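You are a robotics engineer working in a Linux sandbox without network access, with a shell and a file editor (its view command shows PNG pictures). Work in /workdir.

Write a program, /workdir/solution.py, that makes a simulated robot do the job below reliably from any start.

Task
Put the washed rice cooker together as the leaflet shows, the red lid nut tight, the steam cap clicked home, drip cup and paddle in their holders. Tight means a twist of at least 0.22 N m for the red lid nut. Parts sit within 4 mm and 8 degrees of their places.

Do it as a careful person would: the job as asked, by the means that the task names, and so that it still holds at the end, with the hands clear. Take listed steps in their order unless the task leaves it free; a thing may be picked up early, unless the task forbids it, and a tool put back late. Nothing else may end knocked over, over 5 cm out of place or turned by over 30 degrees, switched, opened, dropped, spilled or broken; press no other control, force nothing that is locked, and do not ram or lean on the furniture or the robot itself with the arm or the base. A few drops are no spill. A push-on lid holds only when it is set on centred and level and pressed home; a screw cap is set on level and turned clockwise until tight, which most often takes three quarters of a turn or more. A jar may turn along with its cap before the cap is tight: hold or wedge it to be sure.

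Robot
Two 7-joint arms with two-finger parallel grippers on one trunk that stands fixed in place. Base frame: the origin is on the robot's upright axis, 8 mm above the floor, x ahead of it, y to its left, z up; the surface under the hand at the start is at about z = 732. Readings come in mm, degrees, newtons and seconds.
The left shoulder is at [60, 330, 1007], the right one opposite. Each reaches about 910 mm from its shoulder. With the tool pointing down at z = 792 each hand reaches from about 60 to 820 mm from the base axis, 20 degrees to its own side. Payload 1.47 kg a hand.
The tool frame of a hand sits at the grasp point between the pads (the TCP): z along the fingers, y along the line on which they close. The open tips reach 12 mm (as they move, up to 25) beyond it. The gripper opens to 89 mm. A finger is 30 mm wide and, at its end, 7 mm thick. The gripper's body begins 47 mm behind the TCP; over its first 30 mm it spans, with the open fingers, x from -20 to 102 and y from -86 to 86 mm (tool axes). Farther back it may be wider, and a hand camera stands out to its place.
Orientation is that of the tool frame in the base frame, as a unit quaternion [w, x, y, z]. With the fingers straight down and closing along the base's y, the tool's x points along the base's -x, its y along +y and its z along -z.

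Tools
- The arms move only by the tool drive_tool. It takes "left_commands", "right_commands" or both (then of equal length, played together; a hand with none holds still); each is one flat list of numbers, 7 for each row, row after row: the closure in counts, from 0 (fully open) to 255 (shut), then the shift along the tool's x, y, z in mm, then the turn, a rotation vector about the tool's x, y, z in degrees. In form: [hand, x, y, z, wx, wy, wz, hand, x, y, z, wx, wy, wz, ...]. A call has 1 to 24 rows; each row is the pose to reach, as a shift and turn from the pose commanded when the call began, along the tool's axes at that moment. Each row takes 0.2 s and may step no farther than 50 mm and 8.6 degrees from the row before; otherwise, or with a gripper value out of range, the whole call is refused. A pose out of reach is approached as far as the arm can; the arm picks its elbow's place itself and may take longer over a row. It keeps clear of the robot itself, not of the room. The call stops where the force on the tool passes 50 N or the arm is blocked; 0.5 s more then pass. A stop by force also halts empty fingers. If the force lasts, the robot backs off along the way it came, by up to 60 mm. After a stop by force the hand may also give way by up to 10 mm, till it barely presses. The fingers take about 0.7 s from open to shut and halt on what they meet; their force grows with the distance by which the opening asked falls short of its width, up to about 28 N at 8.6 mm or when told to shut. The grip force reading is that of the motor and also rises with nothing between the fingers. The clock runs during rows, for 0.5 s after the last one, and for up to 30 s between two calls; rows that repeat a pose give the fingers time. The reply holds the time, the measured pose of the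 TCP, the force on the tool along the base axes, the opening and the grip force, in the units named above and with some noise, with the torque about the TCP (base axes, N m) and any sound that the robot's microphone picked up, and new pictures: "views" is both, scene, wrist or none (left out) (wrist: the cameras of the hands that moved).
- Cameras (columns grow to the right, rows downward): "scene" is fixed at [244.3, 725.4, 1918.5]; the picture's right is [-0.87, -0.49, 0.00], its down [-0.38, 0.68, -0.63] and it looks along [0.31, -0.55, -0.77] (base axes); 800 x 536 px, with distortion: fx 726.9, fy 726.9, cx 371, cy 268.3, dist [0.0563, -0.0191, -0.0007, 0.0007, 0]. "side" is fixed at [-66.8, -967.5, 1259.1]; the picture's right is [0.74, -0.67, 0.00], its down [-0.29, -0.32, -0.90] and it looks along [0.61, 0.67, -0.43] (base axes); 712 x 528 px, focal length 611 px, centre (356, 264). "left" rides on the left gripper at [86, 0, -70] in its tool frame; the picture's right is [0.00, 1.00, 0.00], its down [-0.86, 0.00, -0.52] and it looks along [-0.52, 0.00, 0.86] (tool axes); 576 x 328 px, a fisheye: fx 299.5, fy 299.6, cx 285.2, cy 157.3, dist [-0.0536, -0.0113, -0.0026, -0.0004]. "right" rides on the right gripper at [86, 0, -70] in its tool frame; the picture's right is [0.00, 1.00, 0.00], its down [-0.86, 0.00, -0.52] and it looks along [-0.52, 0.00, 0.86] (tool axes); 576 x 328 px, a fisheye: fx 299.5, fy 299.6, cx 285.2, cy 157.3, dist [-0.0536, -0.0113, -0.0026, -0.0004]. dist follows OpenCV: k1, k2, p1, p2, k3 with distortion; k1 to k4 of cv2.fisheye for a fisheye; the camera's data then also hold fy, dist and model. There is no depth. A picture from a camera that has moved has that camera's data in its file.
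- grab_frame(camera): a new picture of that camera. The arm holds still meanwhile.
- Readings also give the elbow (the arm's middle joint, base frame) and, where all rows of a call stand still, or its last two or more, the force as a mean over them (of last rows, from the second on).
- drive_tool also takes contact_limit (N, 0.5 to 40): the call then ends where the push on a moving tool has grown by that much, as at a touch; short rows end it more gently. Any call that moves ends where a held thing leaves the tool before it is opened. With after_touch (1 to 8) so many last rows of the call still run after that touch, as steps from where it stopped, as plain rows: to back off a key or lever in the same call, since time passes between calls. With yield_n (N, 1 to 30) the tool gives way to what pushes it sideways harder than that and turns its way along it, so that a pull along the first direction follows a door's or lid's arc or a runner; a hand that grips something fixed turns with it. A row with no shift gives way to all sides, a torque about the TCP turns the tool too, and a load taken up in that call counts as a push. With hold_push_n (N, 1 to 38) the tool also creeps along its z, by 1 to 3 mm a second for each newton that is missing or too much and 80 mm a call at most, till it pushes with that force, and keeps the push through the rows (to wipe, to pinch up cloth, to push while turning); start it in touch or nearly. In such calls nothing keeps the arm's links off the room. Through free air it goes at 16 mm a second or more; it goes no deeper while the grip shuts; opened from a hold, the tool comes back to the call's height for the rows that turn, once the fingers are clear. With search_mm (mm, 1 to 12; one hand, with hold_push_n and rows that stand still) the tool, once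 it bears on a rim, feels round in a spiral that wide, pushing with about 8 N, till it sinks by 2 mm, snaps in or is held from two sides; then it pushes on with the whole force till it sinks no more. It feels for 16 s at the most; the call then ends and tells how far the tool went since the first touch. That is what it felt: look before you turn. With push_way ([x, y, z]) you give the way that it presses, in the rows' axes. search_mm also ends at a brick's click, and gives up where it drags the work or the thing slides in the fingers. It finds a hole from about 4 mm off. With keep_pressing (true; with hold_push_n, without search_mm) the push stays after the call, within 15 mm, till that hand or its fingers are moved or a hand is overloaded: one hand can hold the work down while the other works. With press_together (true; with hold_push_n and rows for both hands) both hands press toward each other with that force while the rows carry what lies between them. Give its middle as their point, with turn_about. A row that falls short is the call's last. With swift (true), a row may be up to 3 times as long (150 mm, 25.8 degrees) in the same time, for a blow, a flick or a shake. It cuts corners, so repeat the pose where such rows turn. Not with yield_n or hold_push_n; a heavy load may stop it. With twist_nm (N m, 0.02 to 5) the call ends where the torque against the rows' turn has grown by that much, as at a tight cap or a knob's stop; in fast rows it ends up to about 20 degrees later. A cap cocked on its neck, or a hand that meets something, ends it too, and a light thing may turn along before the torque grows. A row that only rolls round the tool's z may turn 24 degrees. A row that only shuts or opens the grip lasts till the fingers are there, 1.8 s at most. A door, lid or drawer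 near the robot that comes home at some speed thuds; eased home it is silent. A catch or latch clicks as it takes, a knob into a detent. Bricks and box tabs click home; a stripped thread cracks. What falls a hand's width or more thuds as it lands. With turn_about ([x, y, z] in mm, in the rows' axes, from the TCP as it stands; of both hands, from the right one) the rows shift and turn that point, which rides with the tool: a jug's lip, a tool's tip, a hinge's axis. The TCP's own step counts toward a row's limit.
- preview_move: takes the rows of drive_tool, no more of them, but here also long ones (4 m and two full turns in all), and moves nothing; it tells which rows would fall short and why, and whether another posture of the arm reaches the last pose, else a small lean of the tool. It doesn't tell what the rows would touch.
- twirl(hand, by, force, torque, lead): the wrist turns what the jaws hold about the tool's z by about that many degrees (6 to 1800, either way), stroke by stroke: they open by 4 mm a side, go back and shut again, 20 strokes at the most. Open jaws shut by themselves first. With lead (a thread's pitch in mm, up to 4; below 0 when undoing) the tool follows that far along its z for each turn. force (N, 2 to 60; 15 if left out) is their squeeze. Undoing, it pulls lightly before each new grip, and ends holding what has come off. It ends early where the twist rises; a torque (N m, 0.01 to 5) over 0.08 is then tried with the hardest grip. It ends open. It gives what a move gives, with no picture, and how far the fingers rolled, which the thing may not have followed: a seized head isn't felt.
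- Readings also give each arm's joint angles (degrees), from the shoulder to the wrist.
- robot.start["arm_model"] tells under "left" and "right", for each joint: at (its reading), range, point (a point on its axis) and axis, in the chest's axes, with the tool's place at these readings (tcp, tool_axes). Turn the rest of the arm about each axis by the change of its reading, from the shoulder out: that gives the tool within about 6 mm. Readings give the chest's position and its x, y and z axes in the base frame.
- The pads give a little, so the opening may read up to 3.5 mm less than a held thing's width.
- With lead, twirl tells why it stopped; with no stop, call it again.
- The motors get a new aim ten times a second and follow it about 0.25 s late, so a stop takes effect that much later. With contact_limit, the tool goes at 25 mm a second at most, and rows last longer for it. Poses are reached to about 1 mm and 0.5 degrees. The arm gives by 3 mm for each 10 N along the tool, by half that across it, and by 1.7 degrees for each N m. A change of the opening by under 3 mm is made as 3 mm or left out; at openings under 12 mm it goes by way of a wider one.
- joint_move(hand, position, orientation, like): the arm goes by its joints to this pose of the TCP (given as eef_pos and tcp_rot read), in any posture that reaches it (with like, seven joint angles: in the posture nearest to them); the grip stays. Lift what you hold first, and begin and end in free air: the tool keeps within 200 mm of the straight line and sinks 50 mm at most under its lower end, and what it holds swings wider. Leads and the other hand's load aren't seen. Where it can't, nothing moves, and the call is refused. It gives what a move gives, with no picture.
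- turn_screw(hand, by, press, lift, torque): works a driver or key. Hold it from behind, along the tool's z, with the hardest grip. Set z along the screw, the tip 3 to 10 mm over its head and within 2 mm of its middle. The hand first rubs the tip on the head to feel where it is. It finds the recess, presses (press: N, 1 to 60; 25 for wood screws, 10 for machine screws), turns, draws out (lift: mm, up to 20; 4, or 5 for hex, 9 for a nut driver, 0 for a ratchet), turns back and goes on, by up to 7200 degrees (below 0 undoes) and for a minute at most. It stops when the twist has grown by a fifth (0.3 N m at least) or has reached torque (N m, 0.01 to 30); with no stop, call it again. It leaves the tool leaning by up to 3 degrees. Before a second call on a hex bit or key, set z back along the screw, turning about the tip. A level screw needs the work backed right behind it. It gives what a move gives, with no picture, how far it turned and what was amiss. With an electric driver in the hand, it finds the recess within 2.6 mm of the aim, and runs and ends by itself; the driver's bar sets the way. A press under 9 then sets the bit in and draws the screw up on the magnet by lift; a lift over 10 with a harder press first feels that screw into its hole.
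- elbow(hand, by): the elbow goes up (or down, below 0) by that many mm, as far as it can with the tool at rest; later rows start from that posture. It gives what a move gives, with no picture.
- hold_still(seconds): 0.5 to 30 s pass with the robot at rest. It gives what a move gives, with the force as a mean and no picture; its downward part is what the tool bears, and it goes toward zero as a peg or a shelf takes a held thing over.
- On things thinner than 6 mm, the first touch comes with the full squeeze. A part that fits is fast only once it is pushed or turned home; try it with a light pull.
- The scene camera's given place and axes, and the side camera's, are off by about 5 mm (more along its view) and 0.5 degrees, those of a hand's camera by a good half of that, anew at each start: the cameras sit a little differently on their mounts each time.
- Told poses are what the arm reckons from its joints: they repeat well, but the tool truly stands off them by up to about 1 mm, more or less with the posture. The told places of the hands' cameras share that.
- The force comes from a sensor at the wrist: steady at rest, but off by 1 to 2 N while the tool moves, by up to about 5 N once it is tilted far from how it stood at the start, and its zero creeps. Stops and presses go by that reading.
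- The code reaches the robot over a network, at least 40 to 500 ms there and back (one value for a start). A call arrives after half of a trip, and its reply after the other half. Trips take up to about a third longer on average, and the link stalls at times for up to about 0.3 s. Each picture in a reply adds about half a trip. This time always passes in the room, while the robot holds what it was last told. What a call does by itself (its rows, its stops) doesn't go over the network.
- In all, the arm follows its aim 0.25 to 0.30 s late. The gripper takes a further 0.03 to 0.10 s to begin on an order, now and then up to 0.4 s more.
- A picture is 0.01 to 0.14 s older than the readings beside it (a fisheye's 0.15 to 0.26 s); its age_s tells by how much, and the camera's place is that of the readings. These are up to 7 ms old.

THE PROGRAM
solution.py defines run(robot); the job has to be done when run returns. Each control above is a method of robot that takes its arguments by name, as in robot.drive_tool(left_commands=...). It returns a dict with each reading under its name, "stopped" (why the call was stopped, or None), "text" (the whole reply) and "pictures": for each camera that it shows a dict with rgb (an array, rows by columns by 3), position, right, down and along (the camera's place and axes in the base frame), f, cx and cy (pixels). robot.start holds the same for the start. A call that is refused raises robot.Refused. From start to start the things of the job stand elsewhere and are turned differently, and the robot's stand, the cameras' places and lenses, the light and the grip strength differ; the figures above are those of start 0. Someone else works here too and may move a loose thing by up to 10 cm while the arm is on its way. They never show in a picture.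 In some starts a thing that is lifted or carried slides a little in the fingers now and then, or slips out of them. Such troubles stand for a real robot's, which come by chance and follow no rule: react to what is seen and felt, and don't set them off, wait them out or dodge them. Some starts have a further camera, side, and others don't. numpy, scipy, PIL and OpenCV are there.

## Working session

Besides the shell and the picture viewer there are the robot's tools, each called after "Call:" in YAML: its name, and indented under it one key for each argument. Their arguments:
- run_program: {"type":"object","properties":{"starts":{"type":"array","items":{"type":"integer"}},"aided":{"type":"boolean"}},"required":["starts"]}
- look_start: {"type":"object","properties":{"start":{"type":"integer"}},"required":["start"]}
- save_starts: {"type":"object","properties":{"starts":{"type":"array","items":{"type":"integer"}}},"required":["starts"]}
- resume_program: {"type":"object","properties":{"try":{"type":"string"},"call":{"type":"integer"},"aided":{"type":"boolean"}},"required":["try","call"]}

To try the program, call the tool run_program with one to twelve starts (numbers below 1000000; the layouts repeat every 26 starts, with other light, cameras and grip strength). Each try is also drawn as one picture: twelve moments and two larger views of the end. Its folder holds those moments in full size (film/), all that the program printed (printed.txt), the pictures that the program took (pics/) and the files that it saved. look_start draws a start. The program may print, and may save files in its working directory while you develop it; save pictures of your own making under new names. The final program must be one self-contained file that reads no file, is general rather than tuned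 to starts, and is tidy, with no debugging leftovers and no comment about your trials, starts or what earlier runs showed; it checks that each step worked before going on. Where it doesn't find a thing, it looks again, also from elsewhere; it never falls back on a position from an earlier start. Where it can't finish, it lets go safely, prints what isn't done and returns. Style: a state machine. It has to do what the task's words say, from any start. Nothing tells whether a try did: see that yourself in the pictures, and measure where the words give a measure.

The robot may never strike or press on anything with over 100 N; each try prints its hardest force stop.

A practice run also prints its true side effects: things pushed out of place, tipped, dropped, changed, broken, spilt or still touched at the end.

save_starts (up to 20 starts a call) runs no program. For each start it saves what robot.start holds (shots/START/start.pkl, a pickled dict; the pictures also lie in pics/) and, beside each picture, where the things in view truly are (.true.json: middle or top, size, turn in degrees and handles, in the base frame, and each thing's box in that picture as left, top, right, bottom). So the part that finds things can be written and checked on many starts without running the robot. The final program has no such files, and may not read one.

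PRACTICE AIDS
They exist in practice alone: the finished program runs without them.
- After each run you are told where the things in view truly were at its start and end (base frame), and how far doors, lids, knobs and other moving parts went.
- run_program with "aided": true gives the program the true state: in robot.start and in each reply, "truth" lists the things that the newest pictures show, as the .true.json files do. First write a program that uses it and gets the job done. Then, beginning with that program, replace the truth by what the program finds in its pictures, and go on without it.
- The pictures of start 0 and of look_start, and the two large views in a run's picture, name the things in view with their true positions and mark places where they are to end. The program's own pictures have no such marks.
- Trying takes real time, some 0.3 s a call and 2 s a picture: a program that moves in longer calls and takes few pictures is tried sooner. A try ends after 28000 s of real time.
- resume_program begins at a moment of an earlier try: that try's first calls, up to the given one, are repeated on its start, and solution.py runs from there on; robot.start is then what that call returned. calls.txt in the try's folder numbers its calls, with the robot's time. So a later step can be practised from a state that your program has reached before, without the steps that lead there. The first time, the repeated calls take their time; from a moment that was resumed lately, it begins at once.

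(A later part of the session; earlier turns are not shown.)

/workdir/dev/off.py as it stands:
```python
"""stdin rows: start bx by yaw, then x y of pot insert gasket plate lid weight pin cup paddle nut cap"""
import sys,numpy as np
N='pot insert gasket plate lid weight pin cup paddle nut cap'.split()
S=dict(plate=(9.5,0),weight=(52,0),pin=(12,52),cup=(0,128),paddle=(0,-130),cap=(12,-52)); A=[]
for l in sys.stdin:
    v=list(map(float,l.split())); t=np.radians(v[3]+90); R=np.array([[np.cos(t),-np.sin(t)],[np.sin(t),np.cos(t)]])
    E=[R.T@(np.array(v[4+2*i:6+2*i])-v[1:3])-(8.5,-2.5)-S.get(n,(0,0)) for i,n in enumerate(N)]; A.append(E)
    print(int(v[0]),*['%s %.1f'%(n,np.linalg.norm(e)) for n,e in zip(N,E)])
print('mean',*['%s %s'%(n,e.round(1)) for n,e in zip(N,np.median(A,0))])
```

View /workdir/dev/a.png

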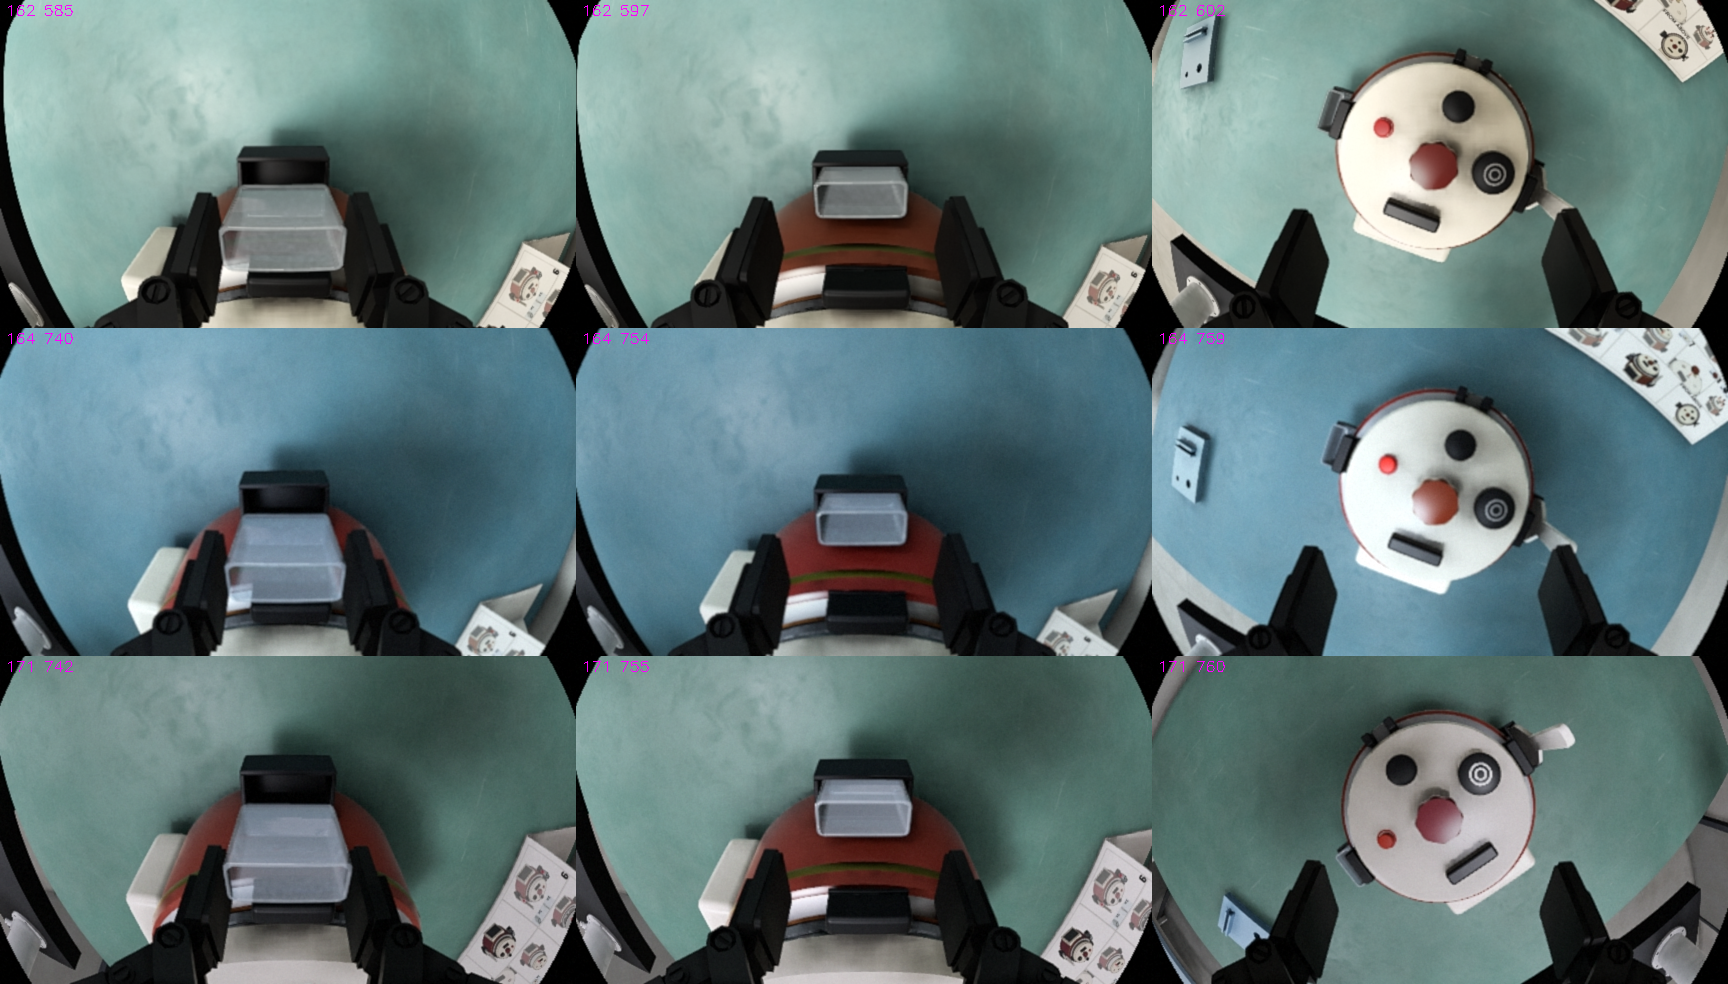

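Call:
run_program:
  starts: [172,173,174,175,176,177,178,179,180,181]

```text
start 172: the program ran to its end; ended at 1035 s after 620 calls; force stops 0; side effects: none; picture: runs/064_start172/film.png
truly, at the start (base frame, mm): rice cooker body middle [681.0, -118.0, 807.0], turned -87.0 degrees; inner pot middle [806.0, 179.0, 788.0], turned -78.0 degrees; steaming insert middle [518.0, 111.0, 763.0], turned -87.0 degrees; grey sealing gasket middle [583.0, -404.0, 739.0], turned -87.0 degrees; steel pressure plate middle [839.0, -360.0, 759.0], turned -87.0 degrees; cream lid shell middle [657.0, -618.0, 752.0], turned -94.0 degrees; pressure weight middle [660.0, 234.0, 745.0], turned -118.0 degrees; red float pin middle [543.0, 411.0, 752.0], turned -95.0 degrees; drip cup middle [887.0, -493.0, 756.0], turned -109.0 degrees; rice paddle middle [614.0, 380.0, 820.0], turned -95.0 degrees; red lid nut middle [439.0, 246.0, 744.0], turned -65.0 degrees; black steam cap middle [544.0, 365.0, 755.0], turned -95.0 degrees
truly, at the end (base frame, mm): rice cooker body middle [681.0, -118.0, 807.0], turned -87.0 degrees; inner pot middle [690.0, -119.0, 823.0], turned -87.0 degrees; steaming insert middle [691.0, -120.0, 802.0], turned -100.0 degrees; grey sealing gasket middle [690.0, -120.0, 862.0], turned -40.0 degrees; steel pressure plate middle [699.0, -119.0, 890.0], turned -88.0 degrees; cream lid shell middle [689.0, -119.0, 892.0], turned -88.0 degrees; pressure weight middle [741.0, -117.0, 913.0], turned -149.0 degrees; red float pin middle [699.0, -67.0, 891.0], turned 106.0 degrees; drip cup middle [684.0, 7.0, 806.0], turned -87.0 degrees; rice paddle middle [695.0, -254.0, 845.0], turned 3.0 degrees; red lid nut middle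 [689.0, -119.0, 908.0], turned -125.0 degrees; black steam cap middle [702.0, -171.0, 897.0], turned 107.0 degrees; draining block middle [581.0, 383.0, 753.0], turned -95.0 degrees
The inner pot is in place.
The steaming insert is in place.
The sealing gasket is in place.
The pressure plate is in place.
The lid shell is in place.
The red lid nut is in place.
The steam cap is in place.
Trouble: the left arm was stopped on its way: stopped in row 7 (left hand): the held thing left the tool; the commanded pose is now the measured one
The float pin is in place.
The pressure weight is in place.
Trouble: the right arm was stopped on its way: stopped in row 8 (right hand): the held thing left the tool; the commanded pose is now the measured one
The rice paddle is in place.
The drip cup is in place.

start 173: the program ran to its end; ended at 994 s after 528 calls; force stops 0; side effects: none; picture: runs/064_start173/film.png
truly, at the start (base frame, mm): rice cooker body middle [646.0, -34.0, 813.0], turned -88.0 degrees; inner pot middle [924.0, 218.0, 794.0], turned -63.0 degrees; steaming insert middle [648.0, 226.0, 769.0], turned -83.0 degrees; grey sealing gasket middle [554.0, -314.0, 745.0], turned -86.0 degrees; steel pressure plate middle [864.0, -274.0, 765.0], turned -86.0 degrees; cream lid shell middle [676.0, -526.0, 758.0], turned -61.0 degrees; pressure weight middle [509.0, 226.0, 752.0], turned -103.0 degrees; red float pin middle [489.0, 430.0, 758.0], turned -50.0 degrees; drip cup middle [878.0, -400.0, 762.0], turned -89.0 degrees; rice paddle middle [561.0, 458.0, 826.0], turned -50.0 degrees; red lid nut middle [500.0, 295.0, 750.0], turned -88.0 degrees; black steam cap middle [522.0, 399.0, 761.0], turned -50.0 degrees; draining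 block middle [535.0, 437.0, 759.0], turned -50.0 degrees
truly, at the end (base frame, mm): rice cooker body middle [646.0, -34.0, 813.0], turned -88.0 degrees; inner pot middle [656.0, -35.0, 829.0], turned -88.0 degrees; steaming insert middle [655.0, -34.0, 808.0], turned -81.0 degrees; grey sealing gasket middle [656.0, -35.0, 868.0], turned -54.0 degrees; steel pressure plate middle [665.0, -35.0, 896.0], turned -89.0 degrees; cream lid shell middle [656.0, -35.0, 898.0], turned -89.0 degrees; pressure weight middle [708.0, -34.0, 920.0], turned -116.0 degrees; red float pin middle [667.0, 18.0, 897.0], turned -45.0 degrees; drip cup middle [651.0, 92.0, 812.0], turned 92.0 degrees; rice paddle middle [660.0, -169.0, 851.0], turned 2.0 degrees; red lid nut middle [655.0, -35.0, 914.0], turned -125.0 degrees; black steam cap middle [669.0, -86.0, 903.0], turned 165.0 degrees; draining block middle [535.0, 437.0, 759.0], turned -50.0 degrees
The inner pot is in place.
Trouble: the fingers did not close on the steaming insert
The steaming insert is in place.
The sealing gasket is in place.
The pressure plate is in place.
The lid shell is in place.
The red lid nut is in place.
The steam cap is in place.
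The float pin is in place.
The pressure weight is in place.
The rice paddle is in place.
The drip cup is in place.

start 174: the program ran to its end; ended at 1022 s after 531 calls; force stops 0; side effects: none; picture: runs/064_start174/film.png
truly, at the start (base frame, mm): rice cooker body middle [651.0, -186.0, 822.0], turned -98.0 degrees; inner pot middle [850.0, 88.0, 803.0], turned -95.0 degrees; steaming insert middle [560.0, 68.0, 778.0], turned -93.0 degrees; grey sealing gasket middle [553.0, -438.0, 754.0], turned -92.0 degrees; steel pressure plate middle [798.0, -460.0, 774.0], turned -96.0 degrees; cream lid shell middle [560.0, -658.0, 767.0], turned -100.0 degrees; pressure weight middle [677.0, 95.0, 761.0], turned -101.0 degrees; red float pin middle [592.0, 356.0, 767.0], turned -110.0 degrees; drip cup middle [820.0, -603.0, 771.0], turned -90.0 degrees; rice paddle middle [652.0, 307.0, 835.0], turned -110.0 degrees; red lid nut middle [724.0, 147.0, 759.0], turned -97.0 degrees; black steam cap middle [581.0, 312.0, 770.0], turned -110.0 degrees; draining block middle [621.0, 319.0, 768.0], turned -110.0 degrees
truly, at the end (base frame, mm): rice cooker body middle [651.0, -186.0, 822.0], turned -98.0 degrees; inner pot middle [660.0, -189.0, 838.0], turned -99.0 degrees; steaming insert middle [659.0, -189.0, 817.0], turned -117.0 degrees; grey sealing gasket middle [659.0, -189.0, 877.0], turned -71.0 degrees; steel pressure plate middle [668.0, -190.0, 905.0], turned -99.0 degrees; cream lid shell middle [659.0, -189.0, 907.0], turned -99.0 degrees; pressure weight middle [711.0, -197.0, 929.0], turned -125.0 degrees; red float pin middle [679.0, -139.0, 906.0], turned -85.0 degrees; drip cup middle [677.0, -64.0, 821.0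], turned -98.0 degrees; rice paddle middle [641.0, -322.0, 860.0], turned -8.0 degrees; red lid nut middle [659.0, -189.0, 923.0], turned 153.0 degrees; black steam cap middle [662.0, -242.0, 912.0], turned -100.0 degrees; draining block middle [620.0, 319.0, 768.0], turned -110.0 degrees
The inner pot is in place.
The steaming insert is in place.
The sealing gasket is in place.
The pressure plate is in place.
Trouble: the fingers did not close on the lid shell
The lid shell is in place.
The red lid nut is in place.
The steam cap is in place.
The float pin is in place.
The pressure weight is in place.
The rice paddle is in place.
The drip cup is in place.

start 175: the program ran to its end; ended at 964 s after 493 calls; force stops 0; side effects: none; picture: runs/064_start175/film.png
truly, at the start (base frame, mm): rice cooker body middle [726.0, -207.0, 824.0], turned -101.0 degrees; inner pot middle [887.0, 74.0, 806.0], turned -84.0 degrees; steaming insert middle [658.0, 47.0, 781.0], turned -87.0 degrees; grey sealing gasket middle [578.0, -445.0, 757.0], turned -102.0 degrees; steel pressure plate middle [811.0, -477.0, 776.0], turned -100.0 degrees; cream lid shell middle [599.0, -671.0, 770.0], turned -106.0 degrees; pressure weight middle [703.0, 209.0, 763.0], turned -125.0 degrees; red float pin middle [675.0, 329.0, 770.0], turned -101.0 degrees; drip cup middle [859.0, -625.0, 774.0], turned -94.0 degrees; rice paddle middle [743.0, 290.0, 837.0], turned -101.0 degrees; red lid nut middle [551.0, 178.0, 762.0], turned -75.0 degrees; black steam cap middle [672.0, 284.0, 773.0], turned -101.0 degrees
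truly, at the end (base frame, mm): rice cooker body middle [726.0, -207.0, 824.0], turned -101.0 degrees; inner pot middle [735.0, -210.0, 841.0], turned -101.0 degrees; steaming insert middle [734.0, -211.0, 820.0], turned -113.0 degrees; grey sealing gasket middle [734.0, -211.0, 880.0], turned -54.0 degrees; steel pressure plate middle [743.0, -213.0, 907.0], turned -101.0 degrees; cream lid shell middle [733.0, -211.0, 910.0], turned -101.0 degrees; pressure weight middle [785.0, -221.0, 931.0], turned -151.0 degrees; red float pin middle [755.0, -162.0, 909.0], turned -55.0 degrees; drip cup middle [757.0, -85.0, 824.0], turned 80.0 degrees; rice paddle middle [709.0, -342.0, 862.0], turned -11.0 degrees; red lid nut middle [734.0, -211.0, 926.0], turned -125.0 degrees; black steam cap middle [735.0, -264.0, 915.0], turned -70.0 degrees
The inner pot is in place.
The steaming insert is in place.
The sealing gasket is in place.
The pressure plate is in place.
The lid shell is in place.
The red lid nut is in place.
The steam cap is in place.
The float pin is in place.
The pressure weight is in place.
The rice paddle is in place.
The drip cup is in place.

start 176: the program ran to its end; ended at 1108 s after 743 calls; force stops 0; side effects: none; picture: runs/064_start176/film.png
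truly, at the start (base frame, mm): rice cooker body middle [680.0, -120.0, 815.0], turned -92.0 degrees; inner pot middle [869.0, 182.0, 796.0], turned -69.0 degrees; steaming insert middle [642.0, 117.0, 771.0], turned -95.0 degrees; grey sealing gasket middle [602.0, -386.0, 747.0], turned -98.0 degrees; steel pressure plate middle [821.0, -375.0, 767.0], turned -86.0 degrees; cream lid shell middle [581.0, -589.0, 760.0], turned -92.0 degrees; pressure weight middle [718.0, 257.0, 754.0], turned -75.0 degrees; red float pin middle [586.0, 401.0, 760.0], turned -104.0 degrees; drip cup middle [758.0, -551.0, 764.0], turned -127.0 degrees; rice paddle middle [652.0, 359.0, 828.0], turned -104.0 degrees; red lid nut middle [448.0, 126.0, 752.0], turned -65.0 degrees; black steam cap middle [580.0, 356.0, 763.0], turned -104.0 degrees; draining block middle [619.0, 367.0, 761.0], turned -104.0 degrees
truly, at the end (base frame, mm): rice cooker body middle [680.0, -121.0, 815.0], turned -92.0 degrees; inner pot middle [689.0, -123.0, 831.0], turned -91.0 degrees; steaming insert middle [690.0, -124.0, 810.0], turned -126.0 degrees; grey sealing gasket middle [688.0, -123.0, 870.0], turned -55.0 degrees; steel pressure plate middle [698.0, -124.0, 898.0], turned -92.0 degrees; cream lid shell middle [688.0, -124.0, 900.0], turned -92.0 degrees; pressure weight middle [741.0, -125.0, 922.0], turned 164.0 degrees; red float pin middle [702.0, -72.0, 899.0], turned -137.0 degrees; drip cup middle [693.0, 4.0, 814.0], turned -92.0 degrees; rice paddle middle [685.0, -256.0, 853.0], turned -2.0 degrees; red lid nut middle [688.0, -123.0, 916.0], turned -104.0 degrees; black steam cap middle [698.0, -176.0, 905.0], turned -77.0 degrees; draining block middle [619.0, 367.0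, 761.0], turned -104.0 degrees
The inner pot is in place.
The steaming insert is in place.
The sealing gasket is in place.
The pressure plate is in place.
The lid shell is in place.
The red lid nut is in place.
The steam cap is in place.
Trouble: the float pin is not in its seat
The float pin is in place.
The pressure weight is in place.
The rice paddle is in place.
The drip cup is in place.

start 177: the program ran to its end; ended at 982 s after 579 calls; force stops 0; side effects: none; picture: runs/064_start177/film.png
truly, at the start (base frame, mm): rice cooker body middle [704.0, -122.0, 807.0], turned -92.0 degrees; inner pot middle [888.0, 137.0, 788.0], turned -95.0 degrees; steaming insert middle [586.0, 123.0, 763.0], turned -99.0 degrees; grey sealing gasket middle [606.0, -386.0, 739.0], turned -92.0 degrees; steel pressure plate middle [843.0, -382.0, 759.0], turned -96.0 degrees; cream lid shell middle [598.0, -623.0, 752.0], turned -83.0 degrees; pressure weight middle [708.0, 241.0, 746.0], turned -111.0 degrees; red float pin middle [621.0, 412.0, 752.0], turned -90.0 degrees; drip cup middle [779.0, -560.0, 756.0], turned -73.0 degrees; rice paddle middle [694.0, 387.0, 820.0], turned -90.0 degrees; red lid nut middle [581.0, 242.0, 744.0], turned -108.0 degrees; black steam cap middle [626.0, 367.0, 755.0], turned -90.0 degrees; draining block middle [661.0, 387.0, 753.0], turned -90.0 degrees
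truly, at the end (base frame, mm): rice cooker body middle [704.0, -122.0, 807.0], turned -92.0 degrees; inner pot middle [711.0, -122.0, 823.0], turned -93.0 degrees; steaming insert middle [712.0, -123.0, 802.0], turned -131.0 degrees; grey sealing gasket middle [712.0, -123.0, 862.0], turned -110.0 degrees; steel pressure plate middle [721.0, -125.0, 890.0], turned -92.0 degrees; cream lid shell middle [711.0, -124.0, 892.0], turned -92.0 degrees; pressure weight middle [763.0, -126.0, 914.0], turned 142.0 degrees; red float pin middle [726.0, -73.0, 891.0], turned -62.0 degrees; drip cup middle [717.0, 3.0, 806.0], turned 88.0 degrees; rice paddle middle [707.0, -257.0, 845.0], turned -2.0 degrees; red lid nut middle [712.0, -124.0, 908.0], turned -152.0 degrees; black steam cap middle [721.0, -176.0, 897.0], turned 117.0 degrees; draining block middle [661.0, 387.0, 753.0], turned -90.0 degrees
Trouble: the inner pot does not sit in the fingers as it should
Trouble: the left arm was stopped on its way: stopped in row 19 (left hand): the held thing left the tool; the commanded pose is now the measured one
The inner pot is in place.
The steaming insert is in place.
Trouble: the sealing gasket slipped out of the fingers
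The sealing gasket is in place.
The pressure plate is in place.
The lid shell is in place.
The red lid nut is in place.
The steam cap is in place.
The float pin is in place.
The pressure weight is in place.
The rice paddle is in place.
The drip cup is in place.

start 178: the program ran to its end; ended at 1287 s after 705 calls; force stops 0; side effects: none; picture: runs/064_start178/film.png
truly, at the start (base frame, mm): rice cooker body middle [664.0, -145.0, 823.0], turned -94.0 degrees; inner pot middle [865.0, 158.0, 804.0], turned -104.0 degrees; steaming insert middle [657.0, 91.0, 779.0], turned -98.0 degrees; grey sealing gasket middle [573.0, -397.0, 755.0], turned -95.0 degrees; steel pressure plate middle [842.0, -428.0, 775.0], turned -94.0 degrees; cream lid shell middle [571.0, -631.0, 768.0], turned -118.0 degrees; pressure weight middle [667.0, 220.0, 761.0], turned -69.0 degrees; red float pin middle [626.0, 384.0, 768.0], turned -111.0 degrees; drip cup middle [795.0, -585.0, 772.0], turned -99.0 degrees; rice paddle middle [686.0, 334.0, 836.0], turned -111.0 degrees; red lid nut middle [533.0, 208.0, 760.0], turned -87.0 degrees; black steam cap middle [615.0, 340.0, 771.0], turned -111.0 degrees
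truly, at the end (base frame, mm): rice cooker body middle [664.0, -145.0, 823.0], turned -94.0 degrees; inner pot middle [673.0, -147.0, 839.0], turned -94.0 degrees; steaming insert middle [673.0, -147.0, 818.0], turned -117.0 degrees; grey sealing gasket middle [674.0, -147.0, 878.0], turned -71.0 degrees; steel pressure plate middle [683.0, -148.0, 906.0], turned -94.0 degrees; cream lid shell middle [674.0, -147.0, 908.0], turned -94.0 degrees; pressure weight middle [726.0, -150.0, 929.0], turned -99.0 degrees; red float pin middle [690.0, -96.0, 907.0], turned -77.0 degrees; drip cup middle [921.0, -639.0, 759.0], turned 147.0 degrees; rice paddle middle [664.0, -280.0, 861.0], turned -4.0 degrees; red lid nut middle [674.0, -147.0, 924.0], turned -53.0 degrees; black steam cap middle [683.0, -200.0, 913.0], turned -65.0 degrees; draining block middle [655.0, 346.0, 769.0], turned -111.0 degrees
The inner pot is in place.
The steaming insert is in place.
The sealing gasket is in place.
The pressure plate is in place.
The lid shell is in place.
Trouble: the right arm was stopped on its way: stopped in row 10 (right hand): the held thing left the tool; the commanded pose is now the measured one
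The red lid nut is in place.
The steam cap is in place.
The float pin is in place.
The pressure weight is in place.
Trouble: the left arm was stopped on its way: stopped in row 13 (left hand): the held thing left the tool; the commanded pose is now the measured one
The rice paddle is in place.
Trouble: the right arm was stopped on its way: stopped in row 7 (right hand): the held thing left the tool; the commanded pose is now the measured one
Trouble: no grip found for the drip cup
Trouble: no grip found for the drip cup
Trouble: no grip found for the drip cup
Trouble: no grip found for the drip cup
Trouble: no grip found for the drip cup
Trouble: no grip found for the drip cup
Trouble: no grip found for the drip cup
Not done: drip cup

start 179: the program ran to its end; ended at 1097 s after 614 calls; force stops 0; side effects: none; picture: runs/064_start179/film.png
truly, at the start (base frame, mm): rice cooker body middle [679.0, -32.0, 818.0], turned -85.0 degrees; inner pot middle [917.0, 228.0, 800.0], turned -57.0 degrees; steaming insert middle [524.0, 192.0, 775.0], turned -96.0 degrees; grey sealing gasket middle [581.0, -308.0, 751.0], turned -91.0 degrees; steel pressure plate middle [887.0, -272.0, 770.0], turned -85.0 degrees; cream lid shell middle [706.0, -535.0, 764.0], turned -95.0 degrees; pressure weight middle [665.0, 384.0, 757.0], turned -76.0 degrees; red float pin middle [479.0, 455.0, 764.0], turned -87.0 degrees; drip cup middle [845.0, -442.0, 768.0], turned -63.0 degrees; rice paddle middle [554.0, 434.0, 831.0], turned -87.0 degrees; red lid nut middle [657.0, 278.0, 756.0], turned -69.0 degrees; black steam cap middle [486.0, 411.0, 766.0], turned -87.0 degrees; draining block middle [520.0, 432.0, 765.0], turned -87.0 degrees
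truly, at the end (base frame, mm): rice cooker body middle [679.0, -32.0, 818.0], turned -85.0 degrees; inner pot middle [688.0, -33.0, 835.0], turned -86.0 degrees; steaming insert middle [688.0, -33.0, 814.0], turned -121.0 degrees; grey sealing gasket middle [688.0, -33.0, 874.0], turned -39.0 degrees; steel pressure plate middle [698.0, -32.0, 901.0], turned -86.0 degrees; cream lid shell middle [688.0, -33.0, 904.0], turned -86.0 degrees; pressure weight middle [740.0, -28.0, 925.0], turned -147.0 degrees; red float pin middle [696.0, 21.0, 903.0], turned -151.0 degrees; drip cup middle [677.0, 94.0, 818.0], turned 95.0 degrees; rice paddle middle [698.0, -166.0, 856.0], turned 5.0 degrees; red lid nut middle [688.0, -33.0, 920.0], turned -137.0 degrees; black steam cap middle [704.0, -83.0, 909.0], turned 83.0 degrees; draining block middle [520.0, 432.0, 765.0], turned -87.0 degrees
The inner pot is in place.
The steaming insert is in place.
The sealing gasket is in place.
The pressure plate is in place.
The lid shell is in place.
The red lid nut is in place.
Trouble: the left arm was stopped on its way: stopped in row 16 (left hand): the held thing left the tool; the commanded pose is now the measured one
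The steam cap is in place.
The float pin is in place.
The pressure weight is in place.
Trouble: the right arm was stopped on its way: stopped in row 11 (right hand): the held thing left the tool; the commanded pose is now the measured one
The rice paddle is in place.
The drip cup is in place.

start 180: the program ran to its end; ended at 978 s after 605 calls; force stops 0; side effects: none; picture: runs/064_start180/film.png
truly, at the start (base frame, mm): rice cooker body middle [709.0, -108.0, 819.0], turned -89.0 degrees; inner pot middle [824.0, 177.0, 800.0], turned -107.0 degrees; steaming insert middle [604.0, 144.0, 775.0], turned -86.0 degrees; grey sealing gasket middle [581.0, -387.0, 751.0], turned -75.0 degrees; steel pressure plate middle [825.0, -363.0, 771.0], turned -90.0 degrees; cream lid shell middle [683.0, -609.0, 764.0], turned -88.0 degrees; pressure weight middle [641.0, 269.0, 758.0], turned -76.0 degrees; red float pin middle [509.0, 387.0, 764.0], turned -95.0 degrees; drip cup middle [891.0, -491.0, 768.0], turned -98.0 degrees; rice paddle middle [580.0, 355.0, 832.0], turned -95.0 degrees; red lid nut middle [461.0, 217.0, 756.0], turned -93.0 degrees; black steam cap middle [510.0, 342.0, 767.0], turned -95.0 degrees
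truly, at the end (base frame, mm): rice cooker body middle [709.0, -108.0, 819.0], turned -89.0 degrees; inner pot middle [719.0, -110.0, 835.0], turned -90.0 degrees; steaming insert middle [718.0, -109.0, 814.0], turned -116.0 degrees; grey sealing gasket middle [718.0, -109.0, 874.0], turned -16.0 degrees; steel pressure plate middle [728.0, -110.0, 902.0], turned -90.0 degrees; cream lid shell middle [719.0, -110.0, 904.0], turned -90.0 degrees; pressure weight middle [771.0, -110.0, 926.0], turned 164.0 degrees; red float pin middle [730.0, -58.0, 903.0], turned -44.0 degrees; drip cup middle [716.0, 17.0, 818.0], turned -89.0 degrees; rice paddle middle [720.0, -243.0, 857.0], turned 1.0 degrees; red lid nut middle [718.0, -110.0, 920.0], turned -158.0 degrees; black steam cap middle [731.0, -162.0, 909.0], turned 165.0 degrees; draining block middle [546.0, 358.0, 765.0], turned -95.0 degrees
The inner pot is in place.
The steaming insert is in place.
The sealing gasket is in place.
Trouble: the right arm was stopped on its way: stopped in row 9 (right hand): the held thing left the tool; the commanded pose is now the measured one
The pressure plate is in place.
The lid shell is in place.
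The red lid nut is in place.
The steam cap is in place.
The float pin is in place.
The pressure weight is in place.
The rice paddle is in place.
The drip cup is in place.

start 181: the program ran to its end; ended at 1011 s after 530 calls; force stops 0; side effects: none; picture: runs/064_start181/film.png
truly, at the start (base frame, mm): rice cooker body middle [674.0, -115.0, 814.0], turned -92.0 degrees; inner pot middle [842.0, 174.0, 796.0], turned -103.0 degrees; steaming insert middle [600.0, 123.0, 771.0], turned -98.0 degrees; grey sealing gasket middle [583.0, -389.0, 747.0], turned -93.0 degrees; steel pressure plate middle [829.0, -369.0, 766.0], turned -94.0 degrees; cream lid shell middle [659.0, -624.0, 760.0], turned -73.0 degrees; pressure weight middle [655.0, 230.0, 753.0], turned -91.0 degrees; red float pin middle [598.0, 413.0, 760.0], turned -107.0 degrees; drip cup middle [864.0, -547.0, 764.0], turned -100.0 degrees; rice paddle middle [660.0, 367.0, 827.0], turned -107.0 degrees; red lid nut middle [509.0, 271.0, 752.0], turned -77.0 degrees; black steam cap middle [589.0, 368.0, 763.0], turned -107.0 degrees
truly, at the end (base frame, mm): rice cooker body middle [674.0, -115.0, 814.0], turned -92.0 degrees; inner pot middle [685.0, -118.0, 831.0], turned -93.0 degrees; steaming insert middle [684.0, -117.0, 810.0], turned -115.0 degrees; grey sealing gasket middle [684.0, -117.0, 870.0], turned -126.0 degrees; steel pressure plate middle [693.0, -117.0, 897.0], turned -93.0 degrees; cream lid shell middle [683.0, -117.0, 900.0], turned -93.0 degrees; pressure weight middle [736.0, -119.0, 921.0], turned -124.0 degrees; red float pin middle [698.0, -66.0, 899.0], turned -78.0 degrees; drip cup middle [687.0, 10.0, 814.0], turned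 -92.0 degrees; rice paddle middle [676.0, -250.0, 852.0], turned -3.0 degrees; red lid nut middle [683.0, -117.0, 916.0], turned -136.0 degrees; black steam cap middle [692.0, -170.0, 905.0], turned -78.0 degrees; draining block middle [628.0, 377.0, 761.0], turned -107.0 degrees
The inner pot is in place.
The steaming insert is in place.
Trouble: the fingers did not close on the sealing gasket
The sealing gasket is in place.
The pressure plate is in place.
The lid shell is in place.
The red lid nut is in place.
The steam cap is in place.
The float pin is in place.
The pressure weight is in place.
The rice paddle is in place.
The drip cup is in place.
```

```bash
cd /workdir/dev; python off.py <<E
172 681 -118 -87 690 -119 691 -120 690 -120 699 -119 689 -119 741 -117 699 -67 684 7 695 -254 689 -119 702 -171
173 646 -34 -88 656 -35 655 -34 656 -35 665 -35 656 -35 708 -34 667 18 651 92 660 -169 655 -35 669 -86
174 651 -186 -98 660 -189 659 -189 659 -189 668 -190 659 -189 711 -197 679 -139 677 -64 641 -322 659 -189 662 -242
175 726 -207 -101 735 -210 734 -211 734 -211 743 -213 733 -211 785 -221 755 -162 757 -85 709 -342 734 -211 735 -264
176 680 -121 -92 689 -123 690 -124 688 -123 698 -124 688 -124 741 -125 702 -72 693 4 685 -256 688 -123 698 -176
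177 704 -122 -92 711 -122 712 -123 712 -123 721 -125 711 -124 763 -126 726 -73 717 3 707 -257 712 -124 721 -176
179 679 -32 -85 688 -33 688 -33 688 -33 698 -32 688 -33 740 -28 696 21 677 94 698 -166 688 -33 704 -83
180 709 -108 -89 719 -110 718 -109 718 -109 728 -110 719 -110 771 -110 730 -58 716 17 720 -243 718 -110 731 -162
181 674 -115 -92 685 -118 684 -117 684 -117 693 -117 683 -117 736 -119 698 -66 687 10 676 -250 683 -117 692 -170
E
sed -n 408,430p ../solution.py; sed -n 1153,1408p ../solution.py
```

```text
172 pot 1.1 insert 1.4 gasket 0.4 plate 0.6 lid 1.2 weight 0.6 pin 0.5 cup 1.3 paddle 4.4 nut 1.2 cap 2.4
173 pot 1.9 insert 2.2 gasket 1.9 plate 1.3 lid 1.9 weight 1.5 pin 2.9 cup 0.9 paddle 3.0 nut 1.3 cap 1.9
174 pot 1.1 insert 0.7 gasket 0.7 plate 1.1 lid 0.7 weight 0.4 pin 1.2 cup 1.1 paddle 3.6 nut 0.7 cap 1.9
175 pot 1.6 insert 0.2 gasket 0.2 plate 0.2 lid 0.9 weight 0.1 pin 0.7 cup 1.4 paddle 3.3 nut 0.2 cap 0.8
176 pot 1.0 insert 1.6 gasket 0.9 plate 0.2 lid 0.5 weight 0.9 pin 0.3 cup 0.2 paddle 2.5 nut 0.9 cap 0.6
177 pot 3.1 insert 1.8 gasket 1.8 plate 0.9 lid 1.6 weight 1.5 pin 0.3 cup 0.2 paddle 2.4 nut 0.9 cap 2.0
179 pot 0.8 insert 0.8 gasket 0.8 plate 1.3 lid 0.8 weight 1.3 pin 2.1 cup 0.5 paddle 2.9 nut 0.8 cap 1.5
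180 pot 1.5 insert 1.4 gasket 1.4 plate 1.0 lid 1.5 weight 1.6 pin 1.4 cup 0.9 paddle 2.7 nut 0.6 cap 0.6
181 pot 2.6 insert 1.8 gasket 1.8 plate 1.6 lid 1.0 weight 1.7 pin 1.8 cup 0.2 paddle 3.0 nut 1.0 cap 0.6
mean pot [0.8 0.8] insert [0.5 0.7] gasket [0.4 0.8] plate [0.1 0.6] lid [-0.2  0.7] weight [0.6 0.4] pin [0.7 0.3] cup [ 0.3 -0.1] paddle [ 0.1 -2.7] nut [0.1 0.8] cap [-0.6  0.5]
         Box((-24.8, 24.8), (-10.8, 10.8), (0, 48), 3.3, draft=.023, ways=(2,))],
        24, [Blob(7, 48, PALER)], TWOFOLD,
        [Hold((0, 5, 37), 50, (90,), (0, 10, 15, 20)), Hold((0, -3, 37), 50, (90,), (0, 15)),
         Hold((0, 0, 37), 50, (90,), (30, 45, 60)), Hold((0, 0, 30), 22, (0,), (0, 15, 30, 45)),
         Hold((-14, 0, 30), 22, (0,), (35, 45, 55, 65), cost=1),
         Hold((-10, 0, 28), 22, (-45, -30, -15, 15, 30, 45), (45, 55, 65), play=50, cost=ASKEW, seats=False),
         Hold((0, 0, 2), 49, (180,), (55, 62), cost=2, seats=False, rest=CUP_SIDE),
         Hold((2, 0, 18), 21, (180,), (55, 62), cost=2, seats=False, rest=CUP_END),
         *shifting((0, 0, 3), 49, CUP_SIDE), *shifting((0, 0, 22), 21, CUP_END),
         Hold((-7, 0, 14), 49, (0,), (62, 68), cost=2, seats=False, rest=CUP_OVER),
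         Hold((0, 0, 18), 21, (90,), (0, 55, 62), cost=2, seats=False, rest=CUP_OVER)],
        'body', frame((0, 128, 50)), 25, cant=tipped(-6, 10, 12), rests=[frame(), CUP_SIDE, CUP_END, CUP_OVER]),
}
ORDER = [name for name, part in KIT.items() if part.host]
ON_BLOCK = [name for name, part in KIT.items() if part.on_block is not None]
SEARCH_ORDER = ['gasket', 'lid', 'pot', 'body', 'insert', 'plate', 'nut', 'block', 'weight', 'cup']


# ---------------------------------------------------------------- the arms

OPEN = 88.8
CAMERA_AT = vec(86, 0, -70)
CAMERA_ALONG = vec(-.52, 0, .86)
# ---------------------------------------------------------------- planning

DETOUR = 5
GLANCES = [(0, 22), (45, 55), (-45, 55), (0, 38), (0, 55), (0, 5), (0, 68)]


@dataclass
class Grip:
    """The hand's pose in the frame of the part that it holds."""
    pose: np.ndarray
    hold: Hold
    cost: float

    @property
    def opening(self):
        return self.hold.width + self.hold.play


@dataclass
class Stance:
    """An arm's posture with which it has a grip on a part that lies at pose."""
    pose: np.ndarray
    joints: np.ndarray
    cost: float


@dataclass
class Move:
    """It ends in the part's 'seat', at a 'relay' on the way there or, after trouble, 'aside'."""
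    side: str
    grip: Grip
    pick: Stance
    put: Stance
    kind: str = 'relay'
    hover: float = 30
    cant: np.ndarray = field(default_factory=frame)

    @property
    def cost(self):
        return self.grip.cost + self.pick.cost + self.put.cost


def grips_of(part):
    grips = []
    for hold in part.holds:
        for heading, lean in itertools.product(hold.headings, hold.leans):
            hand, tip = tool(heading, lean), tip_reach(hold.width)
            bite = apply(hand, (-13 * np.clip(lean / 40, -1, 1), 0, tip - max(abs(lean) - 50, 0) * .35))
            bite[2] = apply(hand, [(-15, 0, tip), (15, 0, tip)])[:, 2].min()
            skew = 0 if hold.cost < ASKEW else abs(wrap(2 * heading)) / 2
            pose = inv(hold.rest) @ shifted(hand, hold.point - bite)
            grips.append(Grip(pose, hold, hold.cost + (lean / 45) ** 2 + skew / 15))
    return grips


def way_off(hand):
    """The steepest way in which a hand can leave a grip, sliding along its pads."""
    return unit(UP - hand[2, 1] * hand[:3, 1])


class Planner:
    """Chooses grips, resting spots and ways for the arms."""

    def __init__(self, world, chains):
        self.world, self.chains = world, chains
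        self.area = None

    def arm_gap(self, side, poses, joints, opening, skip=(), extra=None, slim=1):
        """Room round hand and forearm in each pose; that round the fingers is counted slim times."""
        tools, points, _ = self.chains[side].forward(joints)
        spheres = hand_spheres(opening)
        centres = spheres[:, :3] @ poses[:, :3, :3].transpose(0, 2, 1) + poses[:, None, :3, 3]
        forearm = np.linspace(points[:, 5], points[:, 3], 5, axis=1) + (poses - tools)[:, None, :3, 3]
        centres, radii = np.concatenate([centres, forearm], 1), np.r_[spheres[:, 3], [55] * 5]
        gap = np.minimum(self.world.gap(centres, skip, extra), centres[..., 2] - self.world.table) - radii
        return (gap * np.where(radii < 7, slim, 1)).min(1)

    def stances(self, name, side, grip, poses, rise=50, shunned=()):
        """For each of the poses, the best way to have this grip on the part there and to lift it by rise.

        The fingers rather keep away from where the shunned poses of the hand have them.
        """
        part, chain = KIT[name], self.chains[side]
        options = (np.array(poses)[:, None] @ np.array([spin(turn) for turn in part.turns])).reshape(-1, 4, 4)
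        hands = options @ grip.pose
        joints, cost = np.zeros((len(options), 7)), np.full(len(options), np.inf)
        near = (hands[:, 2, 2] < .05) & (norm(hands[:, :3, 3] - 247 * hands[:, :3, 2] - chain.shoulder) < 720) \
            & (abs(hands[:, 2, 1]) < np.where(abs(options[:, 2, 2]) < .2, .2, .6))
        if near.any():
            joints[near], cost[near] = chain.solve(hands[near], rise=rise)
            if tilt_of(part.slant):
                cost[near] += chain.solve(options[near] @ part.slant @ grip.pose, joints[near], rise)[1] / 4
        for hand in shunned:
            cost += 2 * ((norm((hands - hand)[:, :3, 3]) < 30) & (abs(hands[:, :3, 1] @ hand[:3, 1]) > .94))
        found = []
        for pose, rows in zip(poses, np.arange(len(options)).reshape(len(poses), -1)):
            some = rows[np.isfinite(cost[rows])]
            if len(some):
                gap = self.arm_gap(side, hands[some], joints[some], grip.opening, extra={name: pose}, slim=3)
                cost[some] += np.where(gap > 1, 4 / np.maximum(gap, 1), np.inf) + 3 * abs(hands[some, 2, 1])
            best = rows[cost[rows].argmin()]
            found.append(Stance(options[best], joints[best], cost[best]))
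        return found

    def viewpoints(self, place, distance, skip):
        """(side, pose, joints) from which a hand's camera has the place in the middle of its picture, best first."""
        found = []
        for side, chain in sorted(self.chains.items(), key=lambda item: norm(place - item[1].shoulder)):
            hands = np.array([tool(bearing(place - chain.shoulder) + aside, lean) for aside, lean in GLANCES])
            hands[:, :3, 3] = place - hands[:, :3, :3] @ (CAMERA_AT + distance * CAMERA_ALONG)
            joints, strain = chain.solve(hands)
            usable = np.isfinite(strain) & (self.arm_gap(side, hands, joints, OPEN) > 30)
            found += [(side, hands[i], joints[i]) for i in np.flatnonzero(usable)]
        found.sort(key=lambda viewpoint: not self.world.in_sight(place, apply(viewpoint[1], CAMERA_AT), skip))
        return found if len(found) > 2 or distance > 450 else found + self.viewpoints(place, distance + 70, skip)

    def poke(self, name, place, preferred, opening, tips):
        """The best (side, pose, tip) to come down on a place of a part; tips has a point of the tool for each lean."""
        options = []
        for (side, chain), (lean, tip) in itertools.product(self.chains.items(), tips.items()):
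            hands = np.array([tool(bearing(place - chain.shoulder) + aside, lean) for aside in range(-90, 91, 30)])
            hands[:, :3, 3] = place - hands[:, :3, :3] @ tip
            joints, strain = chain.solve(hands, rise=40)
            gap = self.arm_gap(side, hands, joints, opening, (name,), slim=3)
            cost = strain + np.where(gap > 6, 10 / np.maximum(gap, 6), np.inf) + lean / 100 + 2 * (side != preferred)
            options += [(cost[i], side, hands[i], tip) for i in np.flatnonzero(np.isfinite(cost))]
        if not options:
            raise Trouble('no way found to touch the %s' % KIT[name].label)
        return min(options, key=lambda option: option[0])[1:]

    def free_spots(self, name):
        """Poses in which the part can rest on the table, within reach of both arms and no more upset than it is."""
        part, spots, chosen = KIT[name], [], []
        upset = max(tilt_of(self.world.poses[name]), tilt_of(part.attitudes()[0])) + 15
        attitudes = [pose for pose in part.attitudes() if tilt_of(pose) < upset]
        places = itertools.product(range(400, 720, 40), range(-440, 441, 40))
        for place in sorted(places, key=lambda place: math.dist(place, (520, 0))):
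            if len(chosen) < 8 and all(math.dist(place, other) > 110 for other in chosen):
                for pose in frame((*place, self.world.table)) @ attitudes:
                    points = apply(pose, part.hull)
                    room = self.world.gap(np.vstack([points, points.mean(0)]), (name,)).min()
                    if room > 30 and self.on_table(points):
                        spots.append(pose)
                        chosen += [place] * (place not in chosen)
        return spots

    def on_table(self, points):
        return all(cv2.pointPolygonTest(self.area, (x, y), False) >= 0 for x, y, _ in points)

    def mark_table(self):
        """Whatever lies between the things as they were found is table."""
        feet = [apply(pose, KIT[name].solids[0].outline()) for name, pose in self.world.poses.items()]
        self.area = cv2.convexHull(np.vstack(feet)[:, :2].astype(np.float32))

    def next_move(self, name, goal, failed):
        """The move that takes the part to goal or, where no grip suits both ends, to a resting spot on the way there.

        The grips of the failed moves are avoided.
        """
        part, moves = KIT[name], []
        hover, tried = part.entry + part.sag, [move.pick.pose @ move.grip.pose for move in failed]
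        for side, grip in itertools.product(self.chains, grips_of(part)):
            grip.cost += sum(side == move.side and np.allclose(grip.pose, move.grip.pose) for move in failed) ** 2 / 2
            pick, = self.stances(name, side, grip, [self.world.poses[name]], shunned=tried)
            for cant in [frame()] + [part.cant] * (tilt_of(part.cant) > 0):
                put, = self.stances(name, side, grip, [goal @ cant], hover)
                put.cost += tilt_of(cant) if grip.hold.seats else np.inf
                if np.isfinite(put.cost):
                    break
            turn = inv(goal @ cant) @ put.pose
            moves.append(Move(side, grip, pick, put, 'seat', hover, inv(turn) @ cant @ turn))
        best = min(moves, key=lambda move: move.cost)
        spots = self.free_spots(name) if best.cost > DETOUR else []
        if spots:
            best = self.by_way_of(name, moves, spots)
        if not np.isfinite(best.cost):
            raise Trouble('no grip found for the %s' % part.label)
        return best

    def by_way_of(self, name, moves, spots):
        """The first of the cheapest series of moves, where the grip may be changed at any of the spots."""
        upset = tilt_of(self.world.poses[name]) + 15
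        moves = sorted(moves, key=lambda move: move.grip.cost + move.pick.cost)[:8] \
            + sorted(moves, key=lambda move: move.grip.cost + move.put.cost)[:8] \
            + [move for move in moves if move.grip.hold.cost < ASKEW and 45 < tilt_of(move.grip.hold.rest) < upset]
        stances = [self.stances(name, move.side, move.grip, spots) + [move.put] for move in moves]
        costs = np.array([[stance.cost for stance in row] for row in stances])
        grips, to_go = vec(*(move.grip.cost for move in moves)), np.r_[[np.inf] * len(spots), 0]
        for _ in range(3):
            to_go[:-1] = DETOUR / 2 + (costs[:, :-1].T + grips + (costs + to_go).min(1)).min(1)
        totals = (costs + to_go).T + grips + [move.pick.cost for move in moves]
        spot, way = np.unravel_index(totals.argmin(), totals.shape)
        if spot == len(spots) or not np.isfinite(totals.min()):
            return moves[way]
        return Move(moves[way].side, moves[way].grip, moves[way].pick, stances[way][spot])

    def way_out(self, name, move):
        """A move that ends the given one on a free spot of the table or, failing that, where it began.

        It comes down from high enough for the part to hang anyhow, where the arm reaches that high.
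        """
        high = min(norm(apply(inv(move.grip.pose), KIT[name].hull) - PAD).max() + 15, 180)
        for spots, hover in itertools.product((self.free_spots(name), [move.pick.pose]), (high, min(high, 90))):
            put = min(self.stances(name, move.side, move.grip, spots, hover) if spots else [],
                      key=lambda stance: stance.cost, default=None)
            if put and np.isfinite(put.cost):
                return Move(move.side, move.grip, move.pick, put, 'aside', hover)
        return Move(move.side, move.grip, move.pick, move.pick, 'aside', 50)

    def way_up(self, name, pose, up):
        """The shortest shift along the table after which nothing is in the way of lifting the part along up."""
        shifts = np.array(grid((32, 8), (32, 8), 0))
        column = apply(pose, KIT[name].hull) + np.arange(5, 130, 12)[:, None, None] * up
        gaps = self.world.gap(column + shifts[:, None, None], (name,)).min((1, 2))
        return shifts[(np.minimum(gaps, 8) - norm(shifts) / 8).argmax()]

    def route(self, arm, goal, joints, load, gentle):
        """Legs from one (pose, joints) to the next of a low way to goal that keeps the arm and its load clear.

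        A load is (name, pose in hand). A gentle way rises and falls in straight lines.
        """
        chain, start, end = arm.chain, (arm.aim, arm.joints), (goal, joints)
        skip = load[:1] if load else ()

        def room(poses, postures):
            gap = self.arm_gap(arm.side, poses, postures, min(arm.width, OPEN), skip)
            if load:
                points = np.array([apply(pose @ load[1], KIT[load[0]].hull) for pose in poses])
                gap = np.minimum(gap, self.world.leeway(points, load[0]).min(1))
            return gap

        def raised(pose, seed):
            """The pose itself and some above it, drawn towards the shoulder where they are out of reach."""
            inward = unit((chain.shoulder - pose[:3, 3]) * (1, 1, 0))
            found = [(0, (pose, seed))]
            for rise in (40, 90, 140, 200, 270, 340):
                poses = [shifted(pose, rise * UP + back * inward) for back in (0, 12, 30, 60, 110)]
                postures, strain = chain.solve(poses, found[-1][1][1], rise=1)
                found += [(rise, (poses[i], postures[i])) for i in np.flatnonzero(np.isfinite(strain))[:1]]
            return found

        ends = room(*map(np.array, zip(start, end)))
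        pairs = sorted(itertools.product(raised(*start), raised(*end)),
                       key=lambda pair: sum(rise + 30 * (rise > 0) for rise, _ in pair)
                       + 2 * bool(load) * max(pose[2, 3] for _, (pose, _) in pair))
        for margin, slope in ((min(KIT[load[0]].sag, 45) if load else 22, .25), (15, .1), (6, .05)):
            for (rise, out), (fall, over) in pairs:
                up, down = ((out[0], arm.joints), (over[0], joints)) if gentle else (out, over)
                legs = [(start, up)] * (rise > 0) + [(out, over)] + [(down, end)] * (fall > 0)
                poses, postures = map(np.concatenate, zip(*(
                    chain.between(a, b, np.linspace(0, 1, 6 + int(np.abs(b[1] - a[1]).max() / 2))) for a, b in legs)))
                needed = np.minimum(ends[0] - 4 + slope * norm((poses - poses[0])[:, :2, 3]),
                                    ends[1] - 4 + slope * norm((poses - poses[-1])[:, :2, 3]))
                if (room(poses, postures) > np.minimum(needed, margin)).all():
                    return legs
        raise Trouble('no clear way for the %s arm' % arm.side)
```

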